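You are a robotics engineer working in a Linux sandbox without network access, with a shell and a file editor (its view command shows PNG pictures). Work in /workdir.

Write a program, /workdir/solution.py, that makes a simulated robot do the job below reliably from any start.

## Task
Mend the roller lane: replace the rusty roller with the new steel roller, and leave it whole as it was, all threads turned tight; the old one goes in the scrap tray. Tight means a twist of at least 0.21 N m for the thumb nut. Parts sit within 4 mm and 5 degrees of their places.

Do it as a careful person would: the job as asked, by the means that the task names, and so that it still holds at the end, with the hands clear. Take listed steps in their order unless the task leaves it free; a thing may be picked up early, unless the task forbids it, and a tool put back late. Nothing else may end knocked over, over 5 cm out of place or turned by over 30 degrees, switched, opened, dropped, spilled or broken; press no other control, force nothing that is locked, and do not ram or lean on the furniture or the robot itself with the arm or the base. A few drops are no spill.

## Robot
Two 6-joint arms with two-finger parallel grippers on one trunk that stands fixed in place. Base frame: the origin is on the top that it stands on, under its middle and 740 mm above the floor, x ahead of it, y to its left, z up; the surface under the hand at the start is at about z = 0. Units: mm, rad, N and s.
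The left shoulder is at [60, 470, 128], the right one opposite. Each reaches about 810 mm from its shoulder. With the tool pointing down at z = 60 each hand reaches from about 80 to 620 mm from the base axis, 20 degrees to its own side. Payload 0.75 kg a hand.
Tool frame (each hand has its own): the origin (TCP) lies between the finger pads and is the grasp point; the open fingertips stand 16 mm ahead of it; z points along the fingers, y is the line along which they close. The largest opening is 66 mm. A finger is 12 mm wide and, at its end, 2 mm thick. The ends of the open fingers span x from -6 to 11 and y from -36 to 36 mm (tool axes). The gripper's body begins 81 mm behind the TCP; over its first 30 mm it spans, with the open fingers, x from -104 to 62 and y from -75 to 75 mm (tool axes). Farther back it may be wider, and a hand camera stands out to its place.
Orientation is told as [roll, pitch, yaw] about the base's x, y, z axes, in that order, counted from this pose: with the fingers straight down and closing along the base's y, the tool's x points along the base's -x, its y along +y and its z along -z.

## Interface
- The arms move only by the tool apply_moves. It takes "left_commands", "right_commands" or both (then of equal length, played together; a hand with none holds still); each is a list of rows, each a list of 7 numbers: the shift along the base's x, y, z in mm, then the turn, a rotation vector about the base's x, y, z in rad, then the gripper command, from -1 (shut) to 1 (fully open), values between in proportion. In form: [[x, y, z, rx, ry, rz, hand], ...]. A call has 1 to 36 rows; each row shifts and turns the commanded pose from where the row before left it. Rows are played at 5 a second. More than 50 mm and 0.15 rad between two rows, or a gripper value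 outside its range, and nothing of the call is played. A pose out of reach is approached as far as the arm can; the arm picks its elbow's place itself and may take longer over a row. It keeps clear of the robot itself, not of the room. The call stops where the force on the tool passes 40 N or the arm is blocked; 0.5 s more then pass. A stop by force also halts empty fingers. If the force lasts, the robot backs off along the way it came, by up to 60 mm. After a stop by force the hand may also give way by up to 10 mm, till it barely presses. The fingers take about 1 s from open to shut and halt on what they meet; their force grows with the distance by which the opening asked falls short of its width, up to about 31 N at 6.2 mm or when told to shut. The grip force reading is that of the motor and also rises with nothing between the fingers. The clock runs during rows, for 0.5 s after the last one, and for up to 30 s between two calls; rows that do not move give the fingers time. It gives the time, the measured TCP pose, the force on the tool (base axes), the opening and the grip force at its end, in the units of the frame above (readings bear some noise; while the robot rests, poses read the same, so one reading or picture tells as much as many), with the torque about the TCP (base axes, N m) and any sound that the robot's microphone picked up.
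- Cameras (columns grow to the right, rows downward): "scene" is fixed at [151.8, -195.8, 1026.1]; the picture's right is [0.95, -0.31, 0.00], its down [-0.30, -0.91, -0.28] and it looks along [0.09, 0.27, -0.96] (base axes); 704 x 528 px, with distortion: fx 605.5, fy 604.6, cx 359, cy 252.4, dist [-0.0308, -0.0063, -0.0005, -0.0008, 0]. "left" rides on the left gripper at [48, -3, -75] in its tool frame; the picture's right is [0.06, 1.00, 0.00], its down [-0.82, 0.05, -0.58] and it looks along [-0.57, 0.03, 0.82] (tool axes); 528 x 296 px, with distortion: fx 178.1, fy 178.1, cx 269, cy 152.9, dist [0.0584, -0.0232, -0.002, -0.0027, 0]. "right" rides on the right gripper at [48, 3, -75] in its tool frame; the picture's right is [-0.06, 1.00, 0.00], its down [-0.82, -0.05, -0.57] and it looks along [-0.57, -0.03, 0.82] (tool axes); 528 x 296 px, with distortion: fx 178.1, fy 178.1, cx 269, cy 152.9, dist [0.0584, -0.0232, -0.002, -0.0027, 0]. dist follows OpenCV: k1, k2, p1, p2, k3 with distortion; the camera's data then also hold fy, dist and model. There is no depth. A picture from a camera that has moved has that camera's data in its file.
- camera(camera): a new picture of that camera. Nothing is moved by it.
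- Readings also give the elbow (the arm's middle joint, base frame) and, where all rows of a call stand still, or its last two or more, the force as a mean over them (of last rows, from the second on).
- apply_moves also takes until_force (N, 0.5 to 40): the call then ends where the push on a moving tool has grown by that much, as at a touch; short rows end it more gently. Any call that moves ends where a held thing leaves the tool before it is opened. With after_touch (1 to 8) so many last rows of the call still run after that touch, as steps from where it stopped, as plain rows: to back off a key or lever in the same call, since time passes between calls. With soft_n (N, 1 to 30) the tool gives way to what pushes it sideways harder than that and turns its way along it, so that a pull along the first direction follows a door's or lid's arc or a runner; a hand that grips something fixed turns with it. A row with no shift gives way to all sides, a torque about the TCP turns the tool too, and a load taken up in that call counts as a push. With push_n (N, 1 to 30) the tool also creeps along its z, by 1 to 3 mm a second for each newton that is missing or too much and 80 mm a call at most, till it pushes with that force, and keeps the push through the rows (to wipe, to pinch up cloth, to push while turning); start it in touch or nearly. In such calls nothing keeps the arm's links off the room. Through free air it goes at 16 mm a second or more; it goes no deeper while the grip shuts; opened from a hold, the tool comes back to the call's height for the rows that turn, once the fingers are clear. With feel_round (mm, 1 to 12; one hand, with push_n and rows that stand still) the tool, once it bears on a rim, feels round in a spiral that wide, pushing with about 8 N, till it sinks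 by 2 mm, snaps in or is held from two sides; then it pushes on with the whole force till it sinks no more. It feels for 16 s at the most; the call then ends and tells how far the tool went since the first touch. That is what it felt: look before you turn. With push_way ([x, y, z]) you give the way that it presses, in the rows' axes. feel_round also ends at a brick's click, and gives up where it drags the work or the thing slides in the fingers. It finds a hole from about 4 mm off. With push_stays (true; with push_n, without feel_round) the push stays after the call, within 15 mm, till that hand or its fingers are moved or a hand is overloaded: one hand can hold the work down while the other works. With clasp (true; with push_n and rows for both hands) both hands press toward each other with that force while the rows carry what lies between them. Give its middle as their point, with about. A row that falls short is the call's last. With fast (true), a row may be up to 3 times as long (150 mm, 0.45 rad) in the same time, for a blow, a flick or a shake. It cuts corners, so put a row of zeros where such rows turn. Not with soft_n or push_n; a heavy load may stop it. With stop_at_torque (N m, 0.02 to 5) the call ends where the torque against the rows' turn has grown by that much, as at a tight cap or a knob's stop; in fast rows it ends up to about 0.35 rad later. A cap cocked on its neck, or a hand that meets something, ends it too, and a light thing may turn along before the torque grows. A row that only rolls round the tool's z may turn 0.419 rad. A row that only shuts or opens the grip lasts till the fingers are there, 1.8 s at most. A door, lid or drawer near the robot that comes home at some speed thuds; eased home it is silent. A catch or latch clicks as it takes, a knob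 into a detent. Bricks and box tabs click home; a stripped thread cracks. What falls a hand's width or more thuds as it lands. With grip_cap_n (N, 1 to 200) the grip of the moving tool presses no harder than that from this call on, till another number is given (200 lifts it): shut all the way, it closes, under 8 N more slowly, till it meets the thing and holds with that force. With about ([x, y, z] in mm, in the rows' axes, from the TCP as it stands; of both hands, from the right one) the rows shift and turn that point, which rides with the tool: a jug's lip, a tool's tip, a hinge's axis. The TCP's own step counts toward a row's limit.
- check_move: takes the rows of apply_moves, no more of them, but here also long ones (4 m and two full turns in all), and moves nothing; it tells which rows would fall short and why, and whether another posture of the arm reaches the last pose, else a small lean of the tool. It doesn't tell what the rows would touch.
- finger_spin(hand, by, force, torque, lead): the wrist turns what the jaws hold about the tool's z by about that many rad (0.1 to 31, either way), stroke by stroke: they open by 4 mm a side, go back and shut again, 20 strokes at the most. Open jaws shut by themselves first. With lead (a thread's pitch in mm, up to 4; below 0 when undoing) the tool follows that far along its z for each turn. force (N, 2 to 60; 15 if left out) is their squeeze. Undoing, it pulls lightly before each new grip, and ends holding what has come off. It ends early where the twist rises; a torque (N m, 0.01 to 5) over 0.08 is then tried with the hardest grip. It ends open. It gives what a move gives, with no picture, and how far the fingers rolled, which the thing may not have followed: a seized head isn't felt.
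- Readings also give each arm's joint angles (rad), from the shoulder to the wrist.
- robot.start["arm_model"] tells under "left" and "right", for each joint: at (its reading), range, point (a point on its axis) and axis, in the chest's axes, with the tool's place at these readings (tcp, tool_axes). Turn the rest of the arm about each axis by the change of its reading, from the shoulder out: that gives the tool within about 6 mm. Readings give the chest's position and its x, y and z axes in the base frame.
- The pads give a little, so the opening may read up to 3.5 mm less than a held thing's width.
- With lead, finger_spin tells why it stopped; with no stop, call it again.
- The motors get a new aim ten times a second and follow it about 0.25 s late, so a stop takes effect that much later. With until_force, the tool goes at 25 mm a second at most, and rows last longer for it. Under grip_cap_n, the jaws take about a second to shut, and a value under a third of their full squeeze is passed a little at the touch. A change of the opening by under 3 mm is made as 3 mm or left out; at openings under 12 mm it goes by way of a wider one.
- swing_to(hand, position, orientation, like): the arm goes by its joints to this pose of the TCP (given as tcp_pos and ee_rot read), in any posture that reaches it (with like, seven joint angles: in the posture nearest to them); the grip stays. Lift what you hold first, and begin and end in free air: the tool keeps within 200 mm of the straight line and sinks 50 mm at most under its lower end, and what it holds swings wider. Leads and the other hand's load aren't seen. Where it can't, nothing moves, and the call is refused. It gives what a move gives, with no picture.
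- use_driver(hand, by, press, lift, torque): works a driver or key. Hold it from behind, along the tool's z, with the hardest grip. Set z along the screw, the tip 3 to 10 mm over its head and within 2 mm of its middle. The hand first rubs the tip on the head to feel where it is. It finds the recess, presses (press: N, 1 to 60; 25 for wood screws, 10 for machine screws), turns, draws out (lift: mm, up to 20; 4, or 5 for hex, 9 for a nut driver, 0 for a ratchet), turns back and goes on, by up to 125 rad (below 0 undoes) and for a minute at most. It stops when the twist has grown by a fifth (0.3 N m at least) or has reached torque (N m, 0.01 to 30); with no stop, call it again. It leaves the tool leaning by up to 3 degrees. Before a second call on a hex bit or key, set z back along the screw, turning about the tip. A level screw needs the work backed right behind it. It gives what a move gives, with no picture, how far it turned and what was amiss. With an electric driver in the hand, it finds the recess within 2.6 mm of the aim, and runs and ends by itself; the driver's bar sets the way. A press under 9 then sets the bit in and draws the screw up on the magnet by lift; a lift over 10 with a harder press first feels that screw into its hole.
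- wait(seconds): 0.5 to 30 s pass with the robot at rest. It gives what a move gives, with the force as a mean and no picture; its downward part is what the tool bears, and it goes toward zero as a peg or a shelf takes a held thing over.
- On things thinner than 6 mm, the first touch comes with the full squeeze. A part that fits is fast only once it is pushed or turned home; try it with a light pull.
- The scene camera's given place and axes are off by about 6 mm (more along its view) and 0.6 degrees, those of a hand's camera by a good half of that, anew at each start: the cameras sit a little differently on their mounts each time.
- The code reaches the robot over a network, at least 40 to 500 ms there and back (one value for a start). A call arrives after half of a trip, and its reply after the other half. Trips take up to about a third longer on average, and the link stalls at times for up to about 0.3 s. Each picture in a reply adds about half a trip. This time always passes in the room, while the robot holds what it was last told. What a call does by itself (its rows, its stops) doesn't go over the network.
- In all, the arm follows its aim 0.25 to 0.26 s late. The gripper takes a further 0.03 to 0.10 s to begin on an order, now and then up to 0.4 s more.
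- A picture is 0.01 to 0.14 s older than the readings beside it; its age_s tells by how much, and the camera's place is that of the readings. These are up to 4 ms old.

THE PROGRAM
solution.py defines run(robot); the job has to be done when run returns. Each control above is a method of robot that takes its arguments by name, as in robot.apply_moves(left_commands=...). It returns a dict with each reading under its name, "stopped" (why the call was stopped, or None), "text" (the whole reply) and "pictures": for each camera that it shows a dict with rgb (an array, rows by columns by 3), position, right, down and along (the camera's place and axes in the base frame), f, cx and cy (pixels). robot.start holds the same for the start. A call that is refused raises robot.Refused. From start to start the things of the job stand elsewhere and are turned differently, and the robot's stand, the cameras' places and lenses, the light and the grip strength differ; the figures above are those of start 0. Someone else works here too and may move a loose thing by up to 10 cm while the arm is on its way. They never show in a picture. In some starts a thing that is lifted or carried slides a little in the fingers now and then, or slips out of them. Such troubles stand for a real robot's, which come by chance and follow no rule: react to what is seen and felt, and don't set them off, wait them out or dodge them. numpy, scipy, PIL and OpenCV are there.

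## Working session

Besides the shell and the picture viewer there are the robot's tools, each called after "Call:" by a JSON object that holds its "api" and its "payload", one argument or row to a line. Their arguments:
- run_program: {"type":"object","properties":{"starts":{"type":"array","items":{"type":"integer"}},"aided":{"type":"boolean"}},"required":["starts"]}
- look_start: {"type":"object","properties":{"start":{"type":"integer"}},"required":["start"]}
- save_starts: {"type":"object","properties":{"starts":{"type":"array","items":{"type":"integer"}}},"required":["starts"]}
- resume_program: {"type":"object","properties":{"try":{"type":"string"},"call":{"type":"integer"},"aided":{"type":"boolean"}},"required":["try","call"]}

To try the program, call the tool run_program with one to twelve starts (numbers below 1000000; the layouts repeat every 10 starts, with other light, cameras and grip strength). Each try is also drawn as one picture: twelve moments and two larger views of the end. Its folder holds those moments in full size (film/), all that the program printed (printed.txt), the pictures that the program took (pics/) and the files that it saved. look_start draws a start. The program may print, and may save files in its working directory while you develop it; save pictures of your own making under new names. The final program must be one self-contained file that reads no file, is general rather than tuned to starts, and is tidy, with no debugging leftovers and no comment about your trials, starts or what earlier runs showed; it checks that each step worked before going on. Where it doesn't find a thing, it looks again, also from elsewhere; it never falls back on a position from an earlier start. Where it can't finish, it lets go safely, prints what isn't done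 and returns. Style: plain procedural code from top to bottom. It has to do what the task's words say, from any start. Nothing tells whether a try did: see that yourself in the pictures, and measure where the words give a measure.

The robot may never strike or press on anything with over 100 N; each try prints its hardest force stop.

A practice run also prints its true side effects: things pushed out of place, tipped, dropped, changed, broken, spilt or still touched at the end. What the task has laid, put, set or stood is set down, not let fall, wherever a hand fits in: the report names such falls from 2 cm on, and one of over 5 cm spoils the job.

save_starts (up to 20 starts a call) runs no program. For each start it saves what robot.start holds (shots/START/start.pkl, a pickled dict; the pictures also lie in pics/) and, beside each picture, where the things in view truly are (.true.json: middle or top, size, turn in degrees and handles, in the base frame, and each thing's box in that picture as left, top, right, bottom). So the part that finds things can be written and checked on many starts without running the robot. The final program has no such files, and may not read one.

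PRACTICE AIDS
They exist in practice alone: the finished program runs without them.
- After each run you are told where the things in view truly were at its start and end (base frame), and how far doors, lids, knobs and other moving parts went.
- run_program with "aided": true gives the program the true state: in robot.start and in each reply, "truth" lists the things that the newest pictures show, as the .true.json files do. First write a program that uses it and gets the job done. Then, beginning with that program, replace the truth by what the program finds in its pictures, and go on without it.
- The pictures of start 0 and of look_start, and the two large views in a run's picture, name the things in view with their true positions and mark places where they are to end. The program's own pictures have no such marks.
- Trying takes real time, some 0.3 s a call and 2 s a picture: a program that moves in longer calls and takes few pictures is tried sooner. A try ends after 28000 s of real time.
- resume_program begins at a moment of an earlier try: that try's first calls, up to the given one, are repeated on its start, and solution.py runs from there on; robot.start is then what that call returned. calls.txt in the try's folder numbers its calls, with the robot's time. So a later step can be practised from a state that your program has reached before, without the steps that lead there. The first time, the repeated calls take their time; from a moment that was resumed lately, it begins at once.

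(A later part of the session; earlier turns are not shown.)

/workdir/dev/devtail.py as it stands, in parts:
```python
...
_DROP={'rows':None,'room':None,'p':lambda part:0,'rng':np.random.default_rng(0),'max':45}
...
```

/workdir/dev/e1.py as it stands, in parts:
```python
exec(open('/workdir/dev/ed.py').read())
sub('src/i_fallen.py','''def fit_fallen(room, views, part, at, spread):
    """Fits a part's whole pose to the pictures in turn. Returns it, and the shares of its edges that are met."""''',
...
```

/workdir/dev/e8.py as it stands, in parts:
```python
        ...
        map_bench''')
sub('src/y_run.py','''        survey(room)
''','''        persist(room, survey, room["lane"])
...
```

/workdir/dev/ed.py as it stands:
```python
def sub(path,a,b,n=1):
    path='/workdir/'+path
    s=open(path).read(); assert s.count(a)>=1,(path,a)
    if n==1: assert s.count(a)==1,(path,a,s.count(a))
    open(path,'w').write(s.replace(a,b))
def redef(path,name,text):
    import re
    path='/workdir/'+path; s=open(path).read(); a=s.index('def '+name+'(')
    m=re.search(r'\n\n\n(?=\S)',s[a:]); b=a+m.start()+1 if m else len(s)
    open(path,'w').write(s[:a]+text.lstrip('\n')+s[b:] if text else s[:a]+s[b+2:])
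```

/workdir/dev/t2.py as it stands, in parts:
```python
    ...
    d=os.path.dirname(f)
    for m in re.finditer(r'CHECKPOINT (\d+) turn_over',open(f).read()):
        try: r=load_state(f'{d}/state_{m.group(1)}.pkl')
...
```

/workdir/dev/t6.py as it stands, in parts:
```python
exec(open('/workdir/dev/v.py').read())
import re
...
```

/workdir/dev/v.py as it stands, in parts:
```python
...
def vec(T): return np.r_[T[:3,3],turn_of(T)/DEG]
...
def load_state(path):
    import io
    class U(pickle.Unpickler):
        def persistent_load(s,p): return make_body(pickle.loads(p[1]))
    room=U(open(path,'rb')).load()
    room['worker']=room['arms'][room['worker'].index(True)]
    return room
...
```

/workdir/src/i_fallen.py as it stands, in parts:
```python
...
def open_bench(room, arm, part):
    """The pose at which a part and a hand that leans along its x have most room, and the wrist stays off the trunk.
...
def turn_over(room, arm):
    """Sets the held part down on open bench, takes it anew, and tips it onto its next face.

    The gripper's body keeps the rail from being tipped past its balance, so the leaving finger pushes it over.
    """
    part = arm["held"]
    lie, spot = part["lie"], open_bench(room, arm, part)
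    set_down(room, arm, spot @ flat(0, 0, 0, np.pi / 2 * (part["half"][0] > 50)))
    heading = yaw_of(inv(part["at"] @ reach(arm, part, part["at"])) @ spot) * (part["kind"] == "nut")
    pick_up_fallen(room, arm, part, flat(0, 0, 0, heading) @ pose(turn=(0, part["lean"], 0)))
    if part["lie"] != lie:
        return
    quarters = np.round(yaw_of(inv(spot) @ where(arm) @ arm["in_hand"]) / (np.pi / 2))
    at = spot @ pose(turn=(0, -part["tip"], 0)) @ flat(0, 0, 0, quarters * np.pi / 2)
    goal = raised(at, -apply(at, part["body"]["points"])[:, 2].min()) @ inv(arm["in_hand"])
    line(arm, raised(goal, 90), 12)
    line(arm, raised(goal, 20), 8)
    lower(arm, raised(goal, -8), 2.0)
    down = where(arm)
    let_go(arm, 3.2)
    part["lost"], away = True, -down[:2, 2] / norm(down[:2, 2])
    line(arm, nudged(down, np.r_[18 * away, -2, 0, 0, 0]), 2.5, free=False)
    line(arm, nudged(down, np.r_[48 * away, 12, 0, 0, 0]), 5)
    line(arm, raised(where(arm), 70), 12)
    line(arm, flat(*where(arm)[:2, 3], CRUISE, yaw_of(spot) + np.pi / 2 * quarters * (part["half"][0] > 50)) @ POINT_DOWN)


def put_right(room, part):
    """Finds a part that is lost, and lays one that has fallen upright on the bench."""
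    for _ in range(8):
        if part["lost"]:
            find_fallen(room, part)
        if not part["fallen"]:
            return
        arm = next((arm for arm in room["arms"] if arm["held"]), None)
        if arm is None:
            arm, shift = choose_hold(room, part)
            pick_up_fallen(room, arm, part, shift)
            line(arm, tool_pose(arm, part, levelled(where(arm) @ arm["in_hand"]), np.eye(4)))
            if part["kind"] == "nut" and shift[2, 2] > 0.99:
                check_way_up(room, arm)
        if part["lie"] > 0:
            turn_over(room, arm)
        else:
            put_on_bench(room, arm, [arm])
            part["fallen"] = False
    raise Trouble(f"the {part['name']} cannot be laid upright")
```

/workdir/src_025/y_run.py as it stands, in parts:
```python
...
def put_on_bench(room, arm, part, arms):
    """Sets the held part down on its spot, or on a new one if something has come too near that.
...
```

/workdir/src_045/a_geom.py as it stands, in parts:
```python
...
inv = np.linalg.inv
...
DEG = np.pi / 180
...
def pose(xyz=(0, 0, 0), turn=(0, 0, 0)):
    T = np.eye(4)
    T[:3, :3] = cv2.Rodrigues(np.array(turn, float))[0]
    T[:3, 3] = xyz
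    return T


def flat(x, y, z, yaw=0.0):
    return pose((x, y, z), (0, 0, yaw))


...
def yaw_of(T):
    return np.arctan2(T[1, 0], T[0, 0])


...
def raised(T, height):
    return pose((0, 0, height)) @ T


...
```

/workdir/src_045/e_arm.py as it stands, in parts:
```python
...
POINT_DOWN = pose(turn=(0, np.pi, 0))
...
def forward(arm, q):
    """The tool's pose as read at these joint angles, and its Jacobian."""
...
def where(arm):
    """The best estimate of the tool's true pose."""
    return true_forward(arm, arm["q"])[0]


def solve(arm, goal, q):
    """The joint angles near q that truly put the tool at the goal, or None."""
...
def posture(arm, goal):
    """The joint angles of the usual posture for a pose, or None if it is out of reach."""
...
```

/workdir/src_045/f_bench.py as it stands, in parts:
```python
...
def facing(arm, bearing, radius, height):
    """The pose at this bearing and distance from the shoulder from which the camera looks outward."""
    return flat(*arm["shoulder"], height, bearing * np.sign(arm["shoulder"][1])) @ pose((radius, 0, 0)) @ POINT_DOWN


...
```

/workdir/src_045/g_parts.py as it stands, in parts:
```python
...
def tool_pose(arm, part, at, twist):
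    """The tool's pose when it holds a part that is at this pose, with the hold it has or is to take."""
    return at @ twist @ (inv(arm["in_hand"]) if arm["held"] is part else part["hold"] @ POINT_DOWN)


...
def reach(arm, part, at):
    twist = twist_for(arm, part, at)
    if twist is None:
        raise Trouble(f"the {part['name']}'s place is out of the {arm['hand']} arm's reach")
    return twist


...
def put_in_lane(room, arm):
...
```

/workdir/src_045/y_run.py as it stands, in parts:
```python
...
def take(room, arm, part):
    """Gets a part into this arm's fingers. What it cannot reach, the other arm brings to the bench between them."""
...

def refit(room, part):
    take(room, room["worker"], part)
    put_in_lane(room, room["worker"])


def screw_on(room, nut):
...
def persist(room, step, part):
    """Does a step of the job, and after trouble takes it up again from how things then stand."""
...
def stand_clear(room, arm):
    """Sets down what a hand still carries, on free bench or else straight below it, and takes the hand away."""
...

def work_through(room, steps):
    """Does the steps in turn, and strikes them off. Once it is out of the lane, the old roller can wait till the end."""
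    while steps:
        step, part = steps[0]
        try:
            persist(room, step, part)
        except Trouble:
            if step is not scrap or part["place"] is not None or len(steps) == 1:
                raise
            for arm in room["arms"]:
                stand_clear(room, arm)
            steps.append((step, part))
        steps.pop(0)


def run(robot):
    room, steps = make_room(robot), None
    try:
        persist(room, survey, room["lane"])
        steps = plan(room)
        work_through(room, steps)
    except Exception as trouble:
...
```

```bash
cd /workdir; cp -r src src_046; cat > dev/z.py <<'E'
exec(open('/workdir/dev/ed.py').read())
sub('src/i_fallen.py','''def put_right(room, part):
    """Finds a part that is lost, and lays one that has fallen upright on the bench."""
''','''def same_side(part, other):
    return part["home"][1, 3] == other["home"][1, 3]


def must_wait(room, part):
    """Whether a toppled bar is left so, till the bars of the lane's other side are back and leave room to turn it."""
    others = [bar for stack in room["stacks"] for bar in stack[1:] if bar["place"] is None and not same_side(bar, part)]
    return part["half"][0] > 50 and bool(others) and not any(bar["fallen"] for bar in others)


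def put_right(room, part):
    """Finds a part that is lost, and lays one that has fallen on the bench: upright, unless it must wait."""
''')
sub('src/i_fallen.py','''        if part["lie"] > 0:
            turn_over(room, arm)
        else:
            put_on_bench(room, arm, [arm])
            part["fallen"] = False
''','''        if part["lie"] == 0 or must_wait(room, part):
            put_on_bench(room, arm, [arm])
            part["fallen"] = part["lie"] > 0
            return
        turn_over(room, arm)
''')
sub('src/y_run.py','''def refit(room, part):
    take(room, room["worker"], part)
    put_in_lane(room, room["worker"])
''','''def refit(room, part):
    if not part["fallen"]:
        take(room, room["worker"], part)
        put_in_lane(room, room["worker"])
''')
redef('src/y_run.py','work_through','''
def work_through(room, steps):
    """Does the steps in turn, and strikes them off.

    Once it is out of the lane, the old roller can wait till the end. A toppled bar lets the lane's other side go first.
    """
    while steps:
        step, part = steps[0]
        try:
            persist(room, step, part)
        except Trouble:
            if step is not scrap or part["place"] is not None or len(steps) == 1:
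                raise
            for arm in room["arms"]:
                stand_clear(room, arm)
            steps.append((step, part))
        if step is refit and part["fallen"]:
            steps.sort(key=lambda later: same_side(later[1], part))
        else:
            steps.pop(0)
''')
E
python3 dev/z.py; cat src/h_nut.py; grep -n -E "TROUBLE|DROP|SHORT|STOPPED|CHECKPOINT" runs/046_start189/log.txt | cut -c1-210 | tail -50
```

```text
# ---------------------------------------------------------------- the thumb nuts

STROKE = 2.7
THREAD = 8.0
TIGHT = 0.21


def set_nut_height(room, nut, height):
    nut["place"] = raised(nut["home"], np.clip(height, 0, THREAD))
    rebuild(room)


def nut_height(nut):
    """How far a nut on its stud is above its seat."""
    return nut["place"][2, 3] - nut["home"][2, 3]


def regrip(room, arm, nut, angle):
    """Opens the fingers, turns the wrist to an angle clear of the rail, looks at the nut and grips it anew."""
    ease(arm)
    set_grip(arm, nut["width"] + nut["gap"])
    line(arm, raised(where(arm), 7 if arm["command"] is not None else 25))
    learn_command(arm)
    roll(arm, angle - wrist(arm))
    set_nut_height(room, nut, nut_height(nut) + offset_seen(room, arm, nut, 0.3)[2])
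    at = position(room, nut)
    goal = tool_pose(arm, nut, at, flat(0, 0, 0, yaw_of(where(arm) @ POINT_DOWN) - yaw_of(at)))
    settle(arm, goal)
    trim(arm, goal, 0.8)
    grip(room, arm, nut)


def turn_nut(room, arm, nut, angle, step, **options):
    """Turns the gripped nut till the wrist is at an angle. Returns why it stopped short, or None."""
    before = wrist(arm)
    stopped = roll(arm, angle - before, step, **options)
    set_nut_height(room, nut, nut_height(nut) + PITCH * (wrist(arm) - before) / (2 * np.pi))
    if not stopped:
        arm["friction"].append(abs(reading(arm, "ft_torque")[2]))
    return stopped


def comes_off(arm):
    """Pulls lightly. A free nut rises with the hand."""
    start = where(arm)
    for asked in np.arange(2.5, 13, 2.5):
        line(arm, raised(start, asked), free=False)
        risen = where(arm)[2, 3] - start[2, 3]
        if risen > 4.5:
            return True
        if asked - risen > 5.5 or reading(arm, "force")[2] < -13:
            break
    ease(arm)
    return False


def unscrew(room, arm, nut):
    approach(room, arm, nut)
    for _ in range(14):
        regrip(room, arm, nut, -STROKE)
        if turn_nut(room, arm, nut, STROKE, 0.4):
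            raise Trouble(f"the {nut['name']} does not turn")
        if nut_height(nut) > THREAD - 0.1 and comes_off(arm):
            return lift(room, arm, nut)
    raise Trouble(f"the {nut['name']} does not come off")


def start_nut(room, arm, nut):
    """Sets the held nut on its stud and gives it the first turn under a light push."""
    seat(room, arm, THREAD)
    arm["held"] = None
    set_nut_height(room, nut, THREAD)
    turn_nut(room, arm, nut, -STROKE, 0.2)


def tighten(arm):
    """Turns on in small steps. Returns whether the twist, less the wrist's own friction, came to be well over tight."""
    friction = np.percentile(arm["friction"], 70)
    twists = []
    while wrist(arm) > -STROKE and (len(twists) < 8 or max(twists) > 0.08):
        roll(arm, -0.05)
        twists.append(reading(arm, "ft_torque")[2] - friction)
        if len(twists) > 2 and min(twists[-2:]) > (1.7 if len(twists) < 30 else 1.35) * TIGHT:
            return True
    return False


def screw_down(room, arm, nut):
    """Runs a nut on its stud down to its seat and tightens it."""
    resisted = False
    for _ in range(20):
        regrip(room, arm, nut, STROKE)
        if resisted and nut_height(nut) < THREAD / 2:
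            if tighten(arm):
                return
            resisted = False
            continue
        if nut_height(nut) > THREAD - 1.0:
            lower(arm, raised(where(arm), -3), 1.5)
        resisted = turn_nut(room, arm, nut, -STROKE, 0.3 if nut_height(nut) > 2.2 else 0.12, stop_at_torque=0.12)
    raise Trouble(f"the {nut['name']} does not come tight")
280:CHECKPOINT 426 before 5 near keeper bar t 600.2 cpu 16
298:CHECKPOINT 457 before 6 rusty roller t 638.6 cpu 17
346:CHECKPOINT 540 before 7 new roller t 755.9 cpu 20
356:      TROUBLE approach the new roller's place is out of the left arm's reach
357:    TROUBLE pick_up the new roller's place is out of the left arm's reach
358:  TROUBLE take the new roller's place is out of the left arm's reach
359:TROUBLE refit the new roller's place is out of the left arm's reach
423:CHECKPOINT 671 before 8 far keeper bar t 943.7 cpu 23
450:CHECKPOINT 723 before 9 far guide rail t 1001.9 cpu 24
477:CHECKPOINT 779 before 10 near keeper bar t 1061.3 cpu 25
506:CHECKPOINT 835 before 11 near guide rail t 1123.1 cpu 26
533:CHECKPOINT 879 before 12 far thumb nut t 1172.1 cpu 26
548:    DROP far thumb nut [397.3, 194.6, 151.5] opening 0.0
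549:  TROUBLE seat the far thumb nut slipped out of the fingers
550:TROUBLE screw_on the far thumb nut slipped out of the fingers
552:CHECKPOINT 895 put_right far thumb nut t 1194.8 cpu 27
587:  CHECKPOINT 944 turn_over t 1283.0 cpu 34
605:    SHORT left hand out of reach, approached as far as the arm can: row 16 (row 16: joint 6 at its end (1 is at the shoulder); short by 4.0 mm and 0.052 rad)
606:    SHORT left hand out of reach, approached as far as the arm can: row 1 (row 1: joint 6 at its end (1 is at the shoulder); short by 5.0 mm and 0.017 rad)
607:  TROUBLE turn_over the left arm cannot get there
608:TROUBLE put_right the left arm cannot get there
609:CHECKPOINT 990 put_right far thumb nut t 1341.3 cpu 35
611:  CHECKPOINT 990 turn_over t 1341.3 cpu 35
622:    TROUBLE pick_up_fallen the far thumb nut cannot be seen from close by
623:  TROUBLE turn_over the far thumb nut cannot be seen from close by
624:TROUBLE put_right the far thumb nut cannot be seen from close by
625:CHECKPOINT 1014 put_right far thumb nut t 1376.6 cpu 36
660:  CHECKPOINT 1065 turn_over t 1467.4 cpu 43
678:    SHORT left hand out of reach, approached as far as the arm can: row 16 (row 16: joint 6 at its end (1 is at the shoulder); short by 6.0 mm and 0.07 rad)
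679:    SHORT left hand out of reach, approached as far as the arm can: row 1 (row 1: joint 6 at its end (1 is at the shoulder); short by 5.0 mm and 0.017 rad)
680:  TROUBLE turn_over the left arm cannot get there
681:TROUBLE put_right the left arm cannot get there
682:CHECKPOINT 1109 put_right far thumb nut t 1524.9 cpu 44
684:  CHECKPOINT 1109 turn_over t 1524.9 cpu 44
702:    SHORT left hand out of reach, approached as far as the arm can: row 16 (row 16: joint 6 at its end (1 is at the shoulder); short by 4.0 mm and 0.052 rad)
703:    SHORT left hand out of reach, approached as far as the arm can: row 1 (row 1: joint 6 at its end (1 is at the shoulder); short by 6.0 mm and 0.017 rad)
704:  TROUBLE turn_over the left arm cannot get there
705:TROUBLE put_right the left arm cannot get there
706:CHECKPOINT 1150 put_right far thumb nut t 1582.3 cpu 45
708:  CHECKPOINT 1150 turn_over t 1582.3 cpu 45
726:    SHORT left hand out of reach, approached as far as the arm can: row 16 (row 16: joint 6 at its end (1 is at the shoulder); short by 7.0 mm and 0.087 rad)
727:    SHORT left hand out of reach, approached as far as the arm can: row 1 (row 1: joint 6 at its end (1 is at the shoulder); short by 8.0 mm and 0.017 rad)
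728:  TROUBLE turn_over the left arm cannot get there
729:TROUBLE put_right the left arm cannot get there
730:CHECKPOINT 1193 put_right far thumb nut t 1640.9 cpu 46
732:  CHECKPOINT 1193 turn_over t 1640.9 cpu 46
750:    SHORT left hand out of reach, approached as far as the arm can: row 16 (row 16: joint 6 at its end (1 is at the shoulder); short by 6.0 mm and 0.087 rad)
751:    SHORT left hand out of reach, approached as far as the arm can: row 1 (row 1: joint 6 at its end (1 is at the shoulder); short by 6.0 mm and 0.017 rad)
752:  TROUBLE turn_over the left arm cannot get there
753:TROUBLE put_right the left arm cannot get there
```

```bash
cd /workdir; sed -n 587,607p runs/046_start189/log.txt | cut -c1-200; cat > dev/z.py <<'E'
exec(open('/workdir/dev/v.py').read())
import re,glob
for log in sorted(glob.glob('runs/04[0-6]*/log.txt')):
    d=os.path.dirname(log); txt=open(log).read()
    for m in re.finditer(r'CHECKPOINT (\d+) turn_over',txt):
        try: room=load_state(f'{d}/state_{m[1]}.pkl')
        except Exception as e: print(d,e); continue
        arm=[a for a in room['arms'] if a['held']][0]; part=arm['held']
        at=open_bench(room,arm,part)
        seg=txt[m.end():]; seg=seg[:seg.find('CHECKPOINT')]
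        qs=[]
        for ang in (part['lean'],part['lean']-part['tip']):
            for h in (20,110):
                T=raised(at@pose(turn=(0,ang,0))@POINT_DOWN,h)
                out=T[:2,3]-arm['shoulder']
                q=np.array([np.arctan2(out[1],out[0])*arm['axes'][0,2],0.1,1.5,0,1.5,0]); TT,J=forward(arm,q); turn=TT[:3,:3].T@T[:3,0]
                q[5]=np.arctan2(turn[1],turn[0])*np.sign(J[3:,5]@TT[:3,2]); q=solve(arm,T,q)
                qs.append(None if q is None else (round(q[2],2),round(q[4],2),posture(arm,T) is not None))
        print(d[5:],m[1],part['name'],np.round(vec(at)[[0,1,5]]),'SHORT' if 'SHORT' in seg else '',str(qs).replace('np.float64','').replace(' ',''))
print(arm['range'])
E
python3 dev/z.py 2>&1 | tail -60
```

```text
  CHECKPOINT 944 turn_over t 1283.0 cpu 34
  turn_over left [c944]
    open_bench left far thumb nut [c944]
     -> [110.  153.9   8.2 154. ]
    set_down left [110.  153.9   8.2 154. ] [c944]
      v149 hold ok 0.89/65 [-0.2  0.1 -0.9  0.3 -0.9 -0. ]
      lower 46.4(-3.4,1.5):-4 43.0(-3.4,0.2):3 40.1(-3.4,0.8):4 37.3(-3.5,0.5):4 35.2(-3.6,1.4):4 31.4(-2.9,0.7):3 29.5(-2.9,0.5):3 25.9(-2.8,0.4):3 22.8(-3.1,0.4):3 19.2(-3.1,0.9):4 17.6(-2.7,0.1):4 
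      v150 locate far thumb nut ok 0.80/60 at [ 100.5  153.2   53.5 -140.6] corr [-0.4  0.2  0.1 -0.1  0.2  0.1] thing [ 2.1 -0.8  0.   0. ]
    pick_up_fallen left far thumb nut [   0.     0.     0.  -124.5] [c965]
      v151 recognise True lie 2 [107. 153.   8.   0.   0. -81.] TRUE None
        shares {2: 0.61}
      v152 recognise True lie 2 [107. 153.   7.   1.  -1. -81.] TRUE None
        shares {2: 0.68}
      settle 1 [ 1.3  0.4  0.  -0.1 -0.2  0.1]
      lower 20.4(-16.4,7.2):4 17.2(-14.6,6.3):3 14.8(-12.7,5.0):4 12.9(-10.7,3.9):3 10.0(-8.8,2.7):3 7.2(-7.9,2.2):4 4.8(-5.6,2.2):4 1.6(-3.8,1.9):4 1.6(-3.8,1.5):8 1.6(-4.1,0.9):11
      grip 0 F=[-3.2, 6.1, 7.4] T=[-0.07, -0.14, 0.07] o=29.9 g=31.9
      lift left far thumb nut 150.0 [c984]
        v153 hold ok 0.85/61 [ 1.6  0.   2.7  0.  -1.2  0. ]
    SHORT left hand out of reach, approached as far as the arm can: row 16 (row 16: joint 6 at its end (1 is at the shoulder); short by 4.0 mm and 0.052 rad)
    SHORT left hand out of reach, approached as far as the arm can: row 1 (row 1: joint 6 at its end (1 is at the shoulder); short by 5.0 mm and 0.017 rad)
  TROUBLE turn_over the left arm cannot get there
040_start130 715 far guide rail [ 363.  316. -135.]  [((2.1),(0.9),True),((1.95),(1.19),True),((1.82),(1.52),True),((1.75),(1.71),True)]
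040_start130 1171 near thumb nut [416. 288. -99.]  [((1.65),(1.38),True),((1.54),(1.59),True),((1.98),(1.15),True),((1.91),(1.29),True)]
040_start130 1286 near thumb nut [416. 288. -99.]  [((1.64),(1.4),True),((1.53),(1.61),True),((1.98),(1.16),True),((1.9),(1.3),True)]
040_start131 1062 near thumb nut [517. 518. -84.]  [((1.49),(1.31),True),((1.38),(1.5),True),((1.45),(1.46),True),((1.37),(1.61),True)]
040_start133 670 far guide rail [ 392.  399. -137.]  [((2.1),(0.89),True),((1.95),(1.19),True),((1.68),(1.66),True),((1.61),(1.85),True)]
040_start133 781 far guide rail [ 392.  399. -137.]  [((2.1),(0.88),True),((1.95),(1.18),True),((1.68),(1.66),True),((1.61),(1.85),True)]
040_start136 378 near guide rail [ 451.  553. -113.]  [((1.81),(0.97),True),((1.67),(1.24),True),((1.29),(1.8),True),((1.22),(1.98),True)]
040_start137 456 near guide rail [452. 670.  99.]  [((1.67),(1.04),True),((1.53),(1.3),True),((1.85),(1.14),True),((1.78),(1.27),True)]
040_start137 566 near guide rail [452. 670.  99.]  [((1.67),(1.04),True),((1.53),(1.3),True),((1.85),(1.14),True),((1.78),(1.27),True)]
040_start137 683 near guide rail [452. 670.  99.]  [((1.67),(1.04),True),((1.53),(1.3),True),((1.85),(1.14),True),((1.78),(1.27),True)]
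040_start137 1125 far guide rail [ 383.  365. -143.]  [((2.14),(0.87),True),((1.98),(1.18),True),((1.7),(1.66),True),((1.64),(1.86),True)]
041_start140 408 near guide rail [ 451.  553. -113.]  [((1.92),(0.95),True),((1.77),(1.23),True),((1.44),(1.75),True),((1.37),(1.93),True)]
041_start140 521 near guide rail [ 451.  553. -113.]  [((1.91),(0.96),True),((1.77),(1.23),True),((1.43),(1.76),True),((1.36),(1.93),True)]
041_start140 965 far guide rail [ 381.  306. -152.]  [((2.05),(0.91),True),((1.9),(1.2),True),((1.62),(1.68),True),((1.56),(1.87),True)]
041_start142 389 near guide rail [352. 600. -48.]  [((2.17),(0.85),True),((2.02),(1.16),True),((2.26),(1.14),True),((2.19),(1.31),True)]
041_start142 932 far guide rail [359. 585. 129.]  [((2.17),(0.86),True),((2.02),(1.17),True),((1.91),(1.48),True),((1.84),(1.68),True)]
041_start142 1044 far guide rail [359. 585. 129.]  [((2.17),(0.86),True),((2.02),(1.17),True),((1.91),(1.47),True),((1.85),(1.67),True)]
043_start162 674 far guide rail [159. 166. -17.] SHORT [((2.2),(0.85),True),((2.05),(1.17),True),((2.47),(0.97),True),((2.39),(1.11),True)]
043_start162 717 far guide rail [159. 166. -17.] SHORT [((2.2),(0.85),True),((2.05),(1.16),True),((2.47),(0.97),True),((2.39),(1.11),True)]
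043_start162 762 far guide rail [159. 166. -17.] SHORT [((2.2),(0.85),True),((2.05),(1.16),True),((2.47),(0.97),True),((2.39),(1.11),True)]
043_start162 808 far guide rail [159. 166. -17.]  [((2.2),(0.85),True),((2.05),(1.16),True),((2.47),(0.97),True),((2.39),(1.11),True)]
043_start162 943 far guide rail [159. 166. -17.] SHORT [((2.2),(0.85),True),((2.05),(1.16),True),((2.47),(0.97),True),((2.39),(1.11),True)]
044_start162 675 far guide rail [159. 166. -17.]  [((2.2),(0.85),True),((2.05),(1.17),True),((2.47),(0.97),True),((2.39),(1.11),True)]
044_start162 787 far guide rail [159. 166. -17.]  [((2.2),(0.85),True),((2.05),(1.16),True),((2.47),(0.97),True),((2.39),(1.11),True)]
046_start181 225 far guide rail [517. 422. -96.]  [((1.52),(1.11),True),((1.37),(1.37),True),((1.43),(1.47),True),((1.36),(1.61),True)]
046_start181 339 far guide rail [517. 422. -96.]  [((1.52),(1.12),True),((1.37),(1.37),True),((1.43),(1.47),True),((1.36),(1.61),True)]
046_start181 689 near guide rail [490. 561. 120.]  [((1.63),(1.07),True),((1.48),(1.33),True),((1.27),(1.7),True),((1.2),(1.85),True)]
046_start181 702 near guide rail [471. 628. -51.]  [((1.63),(1.07),True),((1.48),(1.33),True),((1.79),(1.19),True),((1.72),(1.31),True)]
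046_start181 716 near guide rail [372. 650. -60.]  [((1.98),(0.94),True),((1.84),(1.22),True),((1.9),(1.36),True),((1.84),(1.53),True)]
046_start181 731 near guide rail [ 156.   20. -168.]  [((1.54),(1.11),True),((1.39),(1.36),True),((1.44),(1.48),True),((1.37),(1.61),True)]
046_start181 738 near guide rail [479. 492. 111.]  [((1.72),(1.03),True),((1.57),(1.3),True),((1.39),(1.66),True),((1.32),(1.82),True)]
046_start181 747 near guide rail [510. 374.  78.]  [((1.52),(1.12),True),((1.37),(1.37),True),((1.43),(1.47),True),((1.36),(1.6),True)]
046_start184 193 far thumb nut [378. 436. -78.]  [((1.99),(1.28),True),((1.88),(1.52),True),((2.26),(1.14),True),((2.19),(1.32),True)]
046_start184 302 far thumb nut [378. 436. -78.]  [((1.98),(1.3),True),((1.87),(1.54),True),((2.26),(1.16),True),((2.18),(1.33),True)]
046_start184 740 near thumb nut [500. 470. -72.]  [((1.43),(1.47),True),((1.31),(1.67),True),((1.81),(1.18),True),((1.74),(1.31),True)]
046_start184 850 near thumb nut [500. 470. -72.]  [((1.44),(1.46),True),((1.32),(1.66),True),((1.81),(1.17),True),((1.75),(1.3),True)]
046_start184 927 near thumb nut [500. 470. -72.]  [((1.44),(1.46),True),((1.32),(1.65),True),((1.81),(1.17),True),((1.74),(1.3),True)]
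046_start184 985 near thumb nut [500. 470. -72.]  [((1.44),(1.46),True),((1.32),(1.66),True),((1.81),(1.17),True),((1.75),(1.3),True)]
046_start184 1068 near thumb nut [500. 470. -72.]  [((1.43),(1.46),True),((1.32),(1.66),True),((1.81),(1.17),True),((1.75),(1.3),True)]
046_start184 1124 near thumb nut [500. 470. -72.]  [((1.43),(1.46),True),((1.32),(1.66),True),((1.81),(1.17),True),((1.75),(1.3),True)]
046_start184 1237 near thumb nut [500. 470. -72.]  [((1.43),(1.47),True),((1.31),(1.67),True),((1.81),(1.18),True),((1.74),(1.31),True)]
046_start189 944 far thumb nut [110. 154. 154.] SHORT [((2.4),(0.74),True),((2.28),(0.97),True),((1.77),(1.59),True),((1.7),(1.8),True)]
046_start189 990 far thumb nut [110. 154. 154.]  [((2.4),(0.74),True),((2.28),(0.97),True),((1.76),(1.59),True),((1.7),(1.8),True)]
046_start189 1065 far thumb nut [110. 154. 154.] SHORT [((2.4),(0.74),True),((2.28),(0.97),True),((1.77),(1.59),True),((1.7),(1.8),True)]
046_start189 1109 far thumb nut [110. 154. 154.] SHORT [((2.4),(0.74),True),((2.28),(0.97),True),((1.77),(1.59),True),((1.7),(1.8),True)]
046_start189 1150 far thumb nut [110. 154. 154.] SHORT [((2.4),(0.74),True),((2.28),(0.97),True),((1.76),(1.59),True),((1.7),(1.8),True)]
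046_start189 1193 far thumb nut [110. 154. 154.] SHORT [((2.4),(0.74),True),((2.28),(0.97),True),((1.76),(1.59),True),((1.7),(1.8),True)]
[[-3.05  3.05]
 [-1.82  1.22]
 [ 0.03  3.11]
 [-3.05  3.05]
 [-1.83  2.2 ]
 [-3.05  3.05]]
```

```bash
cd /workdir; cat > dev/z.py <<'E'
exec(open('/workdir/dev/v.py').read())
room=load_state('runs/046_start189/state_944.pkl')
arm=room['worker']; part=arm['held']
for lean,tip in ((37,90),):
  for turn in (-125,-108,-90,-72,-55,55,72,90,108,125):
    row=[]
    for r in (320,400,460):
        at=facing(arm,0,r,8)@POINT_DOWN@flat(0,0,0,turn*DEG)
        q=posture(arm,raised(at@POINT_DOWN,20)); qs=[]
        for a in np.r_[np.linspace(0,lean,5),np.linspace(lean,lean-tip,12)]:
            q=solve(arm,raised(at@pose(turn=(0,a*DEG,0))@POINT_DOWN,20),q); qs.append(q)
        qs=np.array(qs); row.append(f"q5 {qs[:,5].min():.2f}..{qs[:,5].max():.2f} q4 {qs[:,4].min():.2f}..{qs[:,4].max():.2f}")
    print(turn,' | '.join(row))
E
python3 dev/z.py; grep -n -E "TROUBLE|DROP|SHORT|STOPPED|CHECKPOINT" runs/046_start184/log.txt | grep -v -E "TROUBLE (put_right|take|pick_up |turn_over)" | cut -c1-170 | tail -62
```

```text
-125 q5 -2.64..-1.02 q4 0.67..1.60 | q5 -2.51..-1.18 q4 0.72..1.75 | q5 -2.39..-1.32 q4 0.78..1.92
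-108 q5 -2.55..-0.90 q4 0.79..1.46 | q5 -2.40..-1.05 q4 0.88..1.56 | q5 -2.27..-1.17 q4 0.97..1.67
-90 q5 -2.49..-0.78 q4 0.84..1.29 | q5 -2.33..-0.91 q4 0.95..1.35 | q5 -2.20..-1.02 q4 1.06..1.41
-72 q5 -2.46..-0.64 q4 0.80..1.24 | q5 -2.30..-0.76 q4 0.89..1.35 | q5 -2.16..-0.86 q4 0.98..1.46
-55 q5 -2.47..-0.51 q4 0.69..1.36 | q5 -2.31..-0.60 q4 0.73..1.50 | q5 -2.16..-0.69 q4 0.80..1.65
55 q5 0.56..2.54 q4 0.67..1.37 | q5 0.66..2.37 q4 0.72..1.51 | q5 0.75..2.23 q4 0.78..1.66
72 q5 0.70..2.53 q4 0.79..1.25 | q5 0.82..2.36 q4 0.88..1.36 | q5 0.92..2.23 q4 0.97..1.47
90 q5 0.84..2.55 q4 0.84..1.28 | q5 0.97..2.40 q4 0.95..1.34 | q5 1.08..2.27 q4 1.06..1.40
108 q5 0.96..2.61 q4 0.80..1.45 | q5 1.11..2.47 q4 0.89..1.55 | q5 1.23..2.33 q4 0.98..1.66
125 q5 1.08..2.70 q4 0.68..1.59 | q5 1.24..2.57 q4 0.73..1.74 | q5 1.38..2.45 q4 0.79..1.91
34:CHECKPOINT 33 before 0 far thumb nut t 93.8 cpu 30
107:      DROP far thumb nut [472.4, 624.0, 36.2] opening 0.0
109:    TROUBLE set_down the far thumb nut slipped out of the fingers
110:  TROUBLE put_on_bench the far thumb nut slipped out of the fingers
111:TROUBLE lay_aside the far thumb nut slipped out of the fingers
113:CHECKPOINT 143 put_right far thumb nut t 265.9 cpu 32
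148:  CHECKPOINT 193 turn_over t 356.0 cpu 40
197:  CHECKPOINT 302 turn_over t 529.2 cpu 48
256:CHECKPOINT 436 before 1 far guide rail t 714.5 cpu 56
274:CHECKPOINT 472 before 2 far keeper bar t 758.8 cpu 57
292:CHECKPOINT 507 before 3 near thumb nut t 800.5 cpu 58
365:      DROP near thumb nut [348.4, 502.9, 192.8] opening 0.0
366:    TROUBLE set_down the near thumb nut slipped out of the fingers
367:  TROUBLE put_on_bench the near thumb nut slipped out of the fingers
368:TROUBLE lay_aside the near thumb nut slipped out of the fingers
370:CHECKPOINT 610 put_right near thumb nut t 940.4 cpu 60
404:  TROUBLE find_fallen the near thumb nut cannot be found
406:CHECKPOINT 660 put_right near thumb nut t 1063.2 cpu 71
460:  CHECKPOINT 740 turn_over t 1217.7 cpu 85
512:  CHECKPOINT 850 turn_over t 1375.2 cpu 93
525:    TROUBLE pick_up_fallen the near thumb nut cannot be seen from close by
528:CHECKPOINT 878 put_right near thumb nut t 1408.2 cpu 94
563:  CHECKPOINT 927 turn_over t 1501.2 cpu 102
576:      STOPPED stopped in row 1 (left hand): the force on the tool passed its limit at 41 N (the readings are from after the stop); the commanded pose is now the measu
577:    TROUBLE pick_up_fallen the left arm was stopped: stopped in row 1 (left hand): the force on the tool passed its limit at 41 N (the readings are from after the sto
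580:CHECKPOINT 959 put_right near thumb nut t 1538.8 cpu 103
595:  CHECKPOINT 985 turn_over t 1567.4 cpu 103
610:    TROUBLE pick_up_fallen the near thumb nut leaves the fingers no room
613:CHECKPOINT 1018 put_right near thumb nut t 1605.3 cpu 104
648:  CHECKPOINT 1068 turn_over t 1689.8 cpu 110
661:      STOPPED stopped in row 1 (left hand): the force on the tool passed its limit at 40 N (the readings are from after the stop); the commanded pose is now the measu
662:    TROUBLE pick_up_fallen the left arm was stopped: stopped in row 1 (left hand): the force on the tool passed its limit at 40 N (the readings are from after the sto
665:CHECKPOINT 1099 put_right near thumb nut t 1726.0 cpu 111
680:  CHECKPOINT 1124 turn_over t 1753.9 cpu 112
729:  CHECKPOINT 1237 turn_over t 1924.4 cpu 119
788:CHECKPOINT 1380 before 4 near guide rail t 2109.1 cpu 127
806:CHECKPOINT 1413 before 5 near keeper bar t 2147.7 cpu 128
821:      DROP near keeper bar [144.4, 191.3, 197.4] opening 0.0
822:    TROUBLE set_down the near keeper bar slipped out of the fingers
823:  TROUBLE put_on_bench the near keeper bar slipped out of the fingers
824:TROUBLE lay_aside the near keeper bar slipped out of the fingers
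826:CHECKPOINT 1435 put_right near keeper bar t 2173.9 cpu 128
865:CHECKPOINT 1504 before 6 rusty roller t 2294.8 cpu 136
883:CHECKPOINT 1541 before 7 new roller t 2347.2 cpu 137
900:        DROP new roller [254.6, -65.5, 138.6] opening 0.0
901:      TROUBLE lift the new roller slipped out of the fingers
904:TROUBLE refit the new roller slipped out of the fingers
906:CHECKPOINT 1566 put_right new roller t 2386.8 cpu 138
939:CHECKPOINT 1625 put_right new roller t 2512.0 cpu 144
966:      DROP new roller [245.6, 146.8, 156.4] opening 0.0
967:    TROUBLE seat the new roller slipped out of the fingers
968:  TROUBLE put_in_lane the new roller slipped out of the fingers
969:TROUBLE refit the new roller slipped out of the fingers
971:CHECKPOINT 1667 put_right new roller t 2577.3 cpu 145
1000:  TROUBLE pick_up_fallen the new roller leaves the fingers no room
1002:CHECKPOINT 1705 put_right new roller t 2651.7 cpu 151
1031:  TROUBLE pick_up_fallen the new roller leaves the fingers no room
1033:CHECKPOINT 1743 put_right new roller t 2728.1 cpu 158
1062:  TROUBLE pick_up_fallen the new roller leaves the fingers no room
1064:CHECKPOINT 1781 put_right new roller t 2802.8 cpu 164
1093:  TROUBLE pick_up_fallen the new roller leaves the fingers no room
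```

```bash
cd /workdir; sed -n '460,478p;505,526p;563,577p;595,610p' runs/046_start184/log.txt | cut -c1-260; echo ......; sed -n '984,1000p' runs/046_start184/log.txt | cut -c1-260
```

```text
  CHECKPOINT 740 turn_over t 1217.7 cpu 85
  turn_over left [c740]
    open_bench left near thumb nut [c740]
     -> [499.9 469.9  15.  -72. ]
    set_down left [499.9 469.9  15.  -72. ] [c740]
      v154 hold FAILED 0.33/20 [ 3.8  0.  -2.  -0.3  0.7 -0.2]
      lower 44.0(-1.8,0.5):4 41.3(-1.2,0.4):3 39.1(-0.8,0.4):3 35.4(-0.7,0.1):4 33.2(-0.8,0.3):4 29.8(-0.8,0.2):4 27.0(-0.3,0.0):4 23.4(0.3,-0.2):4 20.7(0.1,0.1):4 17.8(0.2,-0.3):4 14.4(-0.4,-0.3):3 14.2(-0.4,-0.3):10
      v155 locate near thumb nut ok 0.76/42 at [498.4 464.2  56.6 -74. ] corr [ 0.2  0.2 -0.2  0.1 -0.   0.1] thing [-3.8 -1.1  0.   0.1]
    pick_up_fallen left near thumb nut [0. 0. 0. 0.] [c759]
      v156 recognise True lie 1 [496. 469.  16.  -0.  -1. -73.] TRUE None
        shares {1: 0.49}
      v157 recognise True lie 1 [496. 469.  17.   0.  -1. -73.] TRUE None
        shares {1: 0.51}
      settle 1 [ 0.6  1.  -1.4 -0.1 -0.1 -0.1]
      lower 24.6(5.5,-16.5):-2 22.4(4.3,-15.0):-2 20.2(3.6,-13.8):2 16.9(2.3,-11.9):2 14.3(1.5,-9.4):2 12.3(1.4,-7.9):2 10.9(1.8,-6.4):3 9.3(2.0,-5.4):3 7.5(1.4,-3.6):4 5.2(0.4,-2.2):3 2.8(0.6,0.2):4 0.9(-0.1,1.8):4 0.2(0.2,2.2):4
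      grip 0 F=[-3.8, 0.2, 2.7] T=[-0.11, -0.08, -0.06] o=29.7 g=33.0
      lift left near thumb nut 150.0 [c781]
        v158 hold ok 0.49/18 [-1.3  0.  -3.8  0.2 -0.3  0.4]
    lower 26.1(-0.3,-0.0):4 24.5(-0.3,-0.1):4 23.4(-0.9,-0.4):3 21.6(-1.1,-0.3):3 19.7(-0.9,-0.3):4 17.7(-0.9,-0.5):4 14.8(-1.0,-0.3):4 12.9(-0.9,-0.5):3 11.9(-1.0,-0.4):4 11.9(-0.9,-0.5):6 11.8(-0.9,-0.4):10
    lower 27.4(-1.2,-0.5):3 25.8(-1.4,-0.2):4 23.5(-1.6,-0.3):4 21.6(-1.8,-0.1):4 19.3(-1.2,-0.1):4 16.2(-2.1,-0.1):4 13.4(-2.0,-0.2):4 11.2(-1.0,0.2):3 8.2(-0.8,-0.3):4 6.0(-1.7,0.1):3 2.6(-1.7,0.2):4 0.6(-1.4,0.1):4
    grip 0 F=[2.8, 0.4, 6.1] T=[0.14, 0.17, -0.12] o=29.7 g=33.0
    lift left near thumb nut 150.0 [c845]
      v171 hold ok 0.86/69 [-0.6  0.3 -0.7  0.4 -0.5  0. ]
  check_way_up left [c849]
    v172 hold ok 0.85/67 [-0.6  0.3 -0.8  0.6 -1.2  0. ]
  way up 2 -> 2
  CHECKPOINT 850 turn_over t 1375.2 cpu 93
  turn_over left [c850]
    open_bench left near thumb nut [c850]
     -> [499.9 469.9   8.2 -72. ]
    set_down left [499.9 469.9   8.2 -72. ] [c850]
      v173 hold ok 0.85/69 [-0.6  0.3 -0.8  0.8 -1.4  0. ]
      lower 43.5(1.7,2.3):4 41.3(1.4,3.4):4 38.1(2.0,3.3):4 35.0(0.9,3.3):3 31.5(0.4,3.2):3 29.4(0.1,3.3):4 26.6(0.1,3.3):4 23.9(0.9,2.9):4 20.4(1.0,3.2):4 16.8(1.0,3.1):3 13.6(0.3,3.1):4 12.9(0.6,2.7):7 12.6(0.8,2.8):12
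      v174 locate near thumb nut ok 0.88/67 at [500.5 468.9  49.1 -58.9] corr [-0.1 -0.2  0.2 -0.   0.  -0. ] thing [0.1 1.  0.  0. ]
    pick_up_fallen left near thumb nut [  0.    0.    0.  -72.5] [c870]
      v175 recognise True lie 2 [500. 475.   8.   1.  -0.   1.] TRUE None
        shares {2: 0.65}
      v176 recognise False lie 2 [500. 475.   8.   1.  -0.   1.] TRUE None
        shares {2: 0.33}
    TROUBLE pick_up_fallen the near thumb nut cannot be seen from close by
  TROUBLE turn_over the near thumb nut cannot be seen from close by
  CHECKPOINT 927 turn_over t 1501.2 cpu 102
  turn_over left [c927]
    open_bench left near thumb nut [c927]
     -> [499.9 469.9   8.2 -72. ]
    set_down left [499.9 469.9   8.2 -72. ] [c927]
      v191 hold ok 0.83/65 [ 1.6  0.2 -3.4  0.1 -0.2 -0. ]
      lower 43.7(1.2,1.5):3 41.5(0.8,1.5):4 39.0(0.3,1.4):3 36.6(0.4,1.5):3 33.2(0.1,1.4):4 30.4(0.0,1.6):3 26.9(0.0,1.5):3 24.8(0.4,1.2):3 21.7(0.5,1.4):4 17.3(0.6,1.6):3 14.8(0.8,1.8):3 13.1(0.8,1.9):8 13.0(0.9,1.8):12
      v192 locate near thumb nut ok 0.85/68 at [502.2 467.2  46.8 -58.9] corr [-0.1  0.   0.1 -0.1  0.  -0.1] thing [ 0.1 -0.1  0.   0. ]
    pick_up_fallen left near thumb nut [  0.    0.    0.  -72.2] [c947]
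      v193 recognise True lie 2 [501. 473.   8.   1.  -1.   1.] TRUE None
        shares {2: 0.64}
      v194 recognise True lie 2 [501. 473.   8.   2.  -1.   1.] TRUE None
        shares {2: 0.72}
      STOPPED stopped in row 1 (left hand): the force on the tool passed its limit at 41 N (the readings are from after the stop); the commanded pose is now the measured one
    TROUBLE pick_up_fallen the left arm was stopped: stopped in row 1 (left hand): the force on the tool passed its limit at 41 N (the readings are from after the stop); the commanded pose is now the measured one
  CHECKPOINT 985 turn_over t 1567.4 cpu 103
  turn_over left [c985]
    open_bench left near thumb nut [c985]
     -> [499.9 469.9   8.2 -72. ]
    set_down left [499.9 469.9   8.2 -72. ] [c985]
      v199 hold ok 0.78/57 [-1.5  0.3 -1.5  0.2 -0.5  0. ]
      lower 38.4(-2.9,-0.0):4 34.7(-2.9,-0.2):2 31.5(-2.7,-0.3):4 29.0(-2.6,-0.2):3 26.6(-2.8,-0.2):4 23.3(-2.1,0.1):4 20.1(-2.8,-0.1):4 16.3(-3.2,-0.0):3 13.9(-3.5,-0.2):3 12.4(-3.5,-0.0):6 12.3(-3.2,-0.1):10
      v200 locate near thumb nut ok 0.97/76 at [492.3 468.2  44.8 -89.6] corr [ 0.1 -0.1  0.1  0.  -0.  -0. ] thing [-0.8  0.3  0.  -0. ]
    pick_up_fallen left near thumb nut [  0.   0.   0. -72.] [c1003]
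      v201 recognise True lie 2 [495. 471.   8.   1.  -0.   0.] TRUE None
        shares {2: 0.62}
      v202 recognise True lie 2 [495. 471.   7.   2.  -0.   0.] TRUE None
        shares {2: 0.72}
      settle 6 [-0.6 -0.5 -3.4  0.3 -0.1  0.4]
      lower 27.0(5.8,-17.7):23
    TROUBLE pick_up_fallen the near thumb nut leaves the fingers no room
......
    match 5 [268. 136.  44.   0. -15.  13.] 0.76
    views_round [268.2 136.3  43.8  12.9] [c1681]
      v325 locate lane ok 0.73/330 at [261.4 164.5 198.7 -76.9] corr [-0.3  0.8  0.6  0.1 -0.  -0. ] thing [ 0.  -0.1  0.  -0. ]
      v326 locate lane ok 0.73/488 at [180.1 134.7 201.3  -1.2] corr [-0.5 -0.   0.2  0.2  0.  -0. ] thing [ 0.1 -0.   0.   0. ]
      v327 locate lane ok 0.71/381 at [ 304.6  218.7  200.3 -114.7] corr [ 0.6 -0.  -0.4 -0.1  0.1  0.1] thing [-0.1 -0.   0.  -0. ]
      v328 locate lane ok 0.59/352 at [195.8 255.1 203.2 -58.8] corr [ 0.2 -0.6 -0.8 -0.2 -0.2 -0.1] thing [-0.1  0.1  0.   0. ]
    match 9 [268. 136.  44.   0. -15.  13.] 0.83
    v328 recognise True lie 0 [274. 133.  42.   0. -22.  12.] TRUE None
      shares {0: 0.7}
  pick_up_fallen left new roller [27.6  0.   0.   0. ] [c1689]
    v329 recognise True lie 0 [275. 133.  43.  -0. -23.  13.] TRUE None
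      shares {0: 0.66}
    v330 recognise True lie 0 [274. 134.  43.  -0. -23.  13.] TRUE None
      shares {0: 0.74}
    settle 1 [-0.6 -0.8 -0.6 -0.2  0.2 -0.4]
    lower 25.8(-11.1,-1.5):5 23.3(-10.6,-2.3):4 21.1(-9.1,-2.6):3 18.9(-7.8,-2.8):5 16.8(-6.7,-2.4):4 14.2(-6.2,-1.4):5 13.0(-6.0,-1.5):10 12.8(-5.9,-1.8):14
  TROUBLE pick_up_fallen the new roller leaves the fingers no room
```

```bash
cd /workdir; cat > dev/z.py <<'E'
exec(open('/workdir/dev/ed.py').read())
sub('src/i_fallen.py','''    """Whether a toppled bar is left so, till the bars of the lane's other side are back and leave room to turn it."""''',
'''    """Whether a toppled part is left so, till the bars of the lane's other side are back and leave room to turn it."""''')
sub('src/i_fallen.py','''    return part["half"][0] > 50 and bool(others) and not any(bar["fallen"] for bar in others)''',
'''    return bool(others) and not any(bar["fallen"] for bar in others)''')
sub('src/i_fallen.py','''    quarters = np.round(yaw_of(inv(spot) @ where(arm) @ arm["in_hand"]) / (np.pi / 2))
    at = spot @ pose(turn=(0, -part["tip"], 0)) @ flat(0, 0, 0, quarters * np.pi / 2)
''','''    quarters = np.round((yaw_of(inv(spot) @ where(arm) @ arm["in_hand"]) + heading) / (np.pi / 2))
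    at = spot @ pose(turn=(0, -part["tip"], 0)) @ flat(0, 0, 0, quarters * np.pi / 2 - heading)
''')
E
python3 dev/z.py
cat > dev/x23.py <<'E'
_DONE=set()
def _chance(part):
    key=(part['name'],part['place'] is None)
    first=key not in _DONE; _DONE.add(key)
    if not first or part['kind']=='roller': return 0
    if key in (('near guide rail',False),('far guide rail',True)): return 0.65
    return 0.06 if part['kind']=='nut' else 0.15
_DROP['p']=_chance
E
dev/mk.sh dev/x23.py; cat > dev/z.py <<'E'
exec(open('/workdir/dev/v.py').read())
room=load_state('runs/046_start189/state_944.pkl')
arm=room['worker']; part=arm['held']; spot=open_bench(room,arm,part); arm['held']=None
part['at']=spot@flat(0,0,0,1.0); part['hold']=part['shapes'][part['lie']]['hold']
heading = yaw_of(inv(part["at"] @ reach(arm, part, part["at"])) @ spot)
part['hold']=flat(0, 0, 0, heading) @ pose(turn=(0, part["lean"], 0))@part['hold']
tool=tool_pose(arm,part,part['at'],reach(arm,part,part['at'])); in_hand=inv(part['hold']@POINT_DOWN)
quarters = np.round((yaw_of(inv(spot) @ tool @ in_hand) + heading) / (np.pi / 2))
at = spot @ pose(turn=(0, -part["tip"], 0)) @ flat(0, 0, 0, quarters * np.pi / 2 - heading)
goal=at@inv(in_hand)
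print(quarters,(inv(spot)@tool)[:3,:3],(inv(spot)@goal)[:3,:3],posture(arm,raised(goal,20)),sep='\n')
E
python3 dev/z.py
```

```text
0.0
[[-0.8  0.  -0.6]
 [ 0.   1.  -0. ]
 [ 0.6  0.  -0.8]]
[[-0.6  0.   0.8]
 [ 0.   1.  -0. ]
 [-0.8  0.  -0.6]]
[ 1.1   0.54  1.74  0.48  1.62 -2.64]
```

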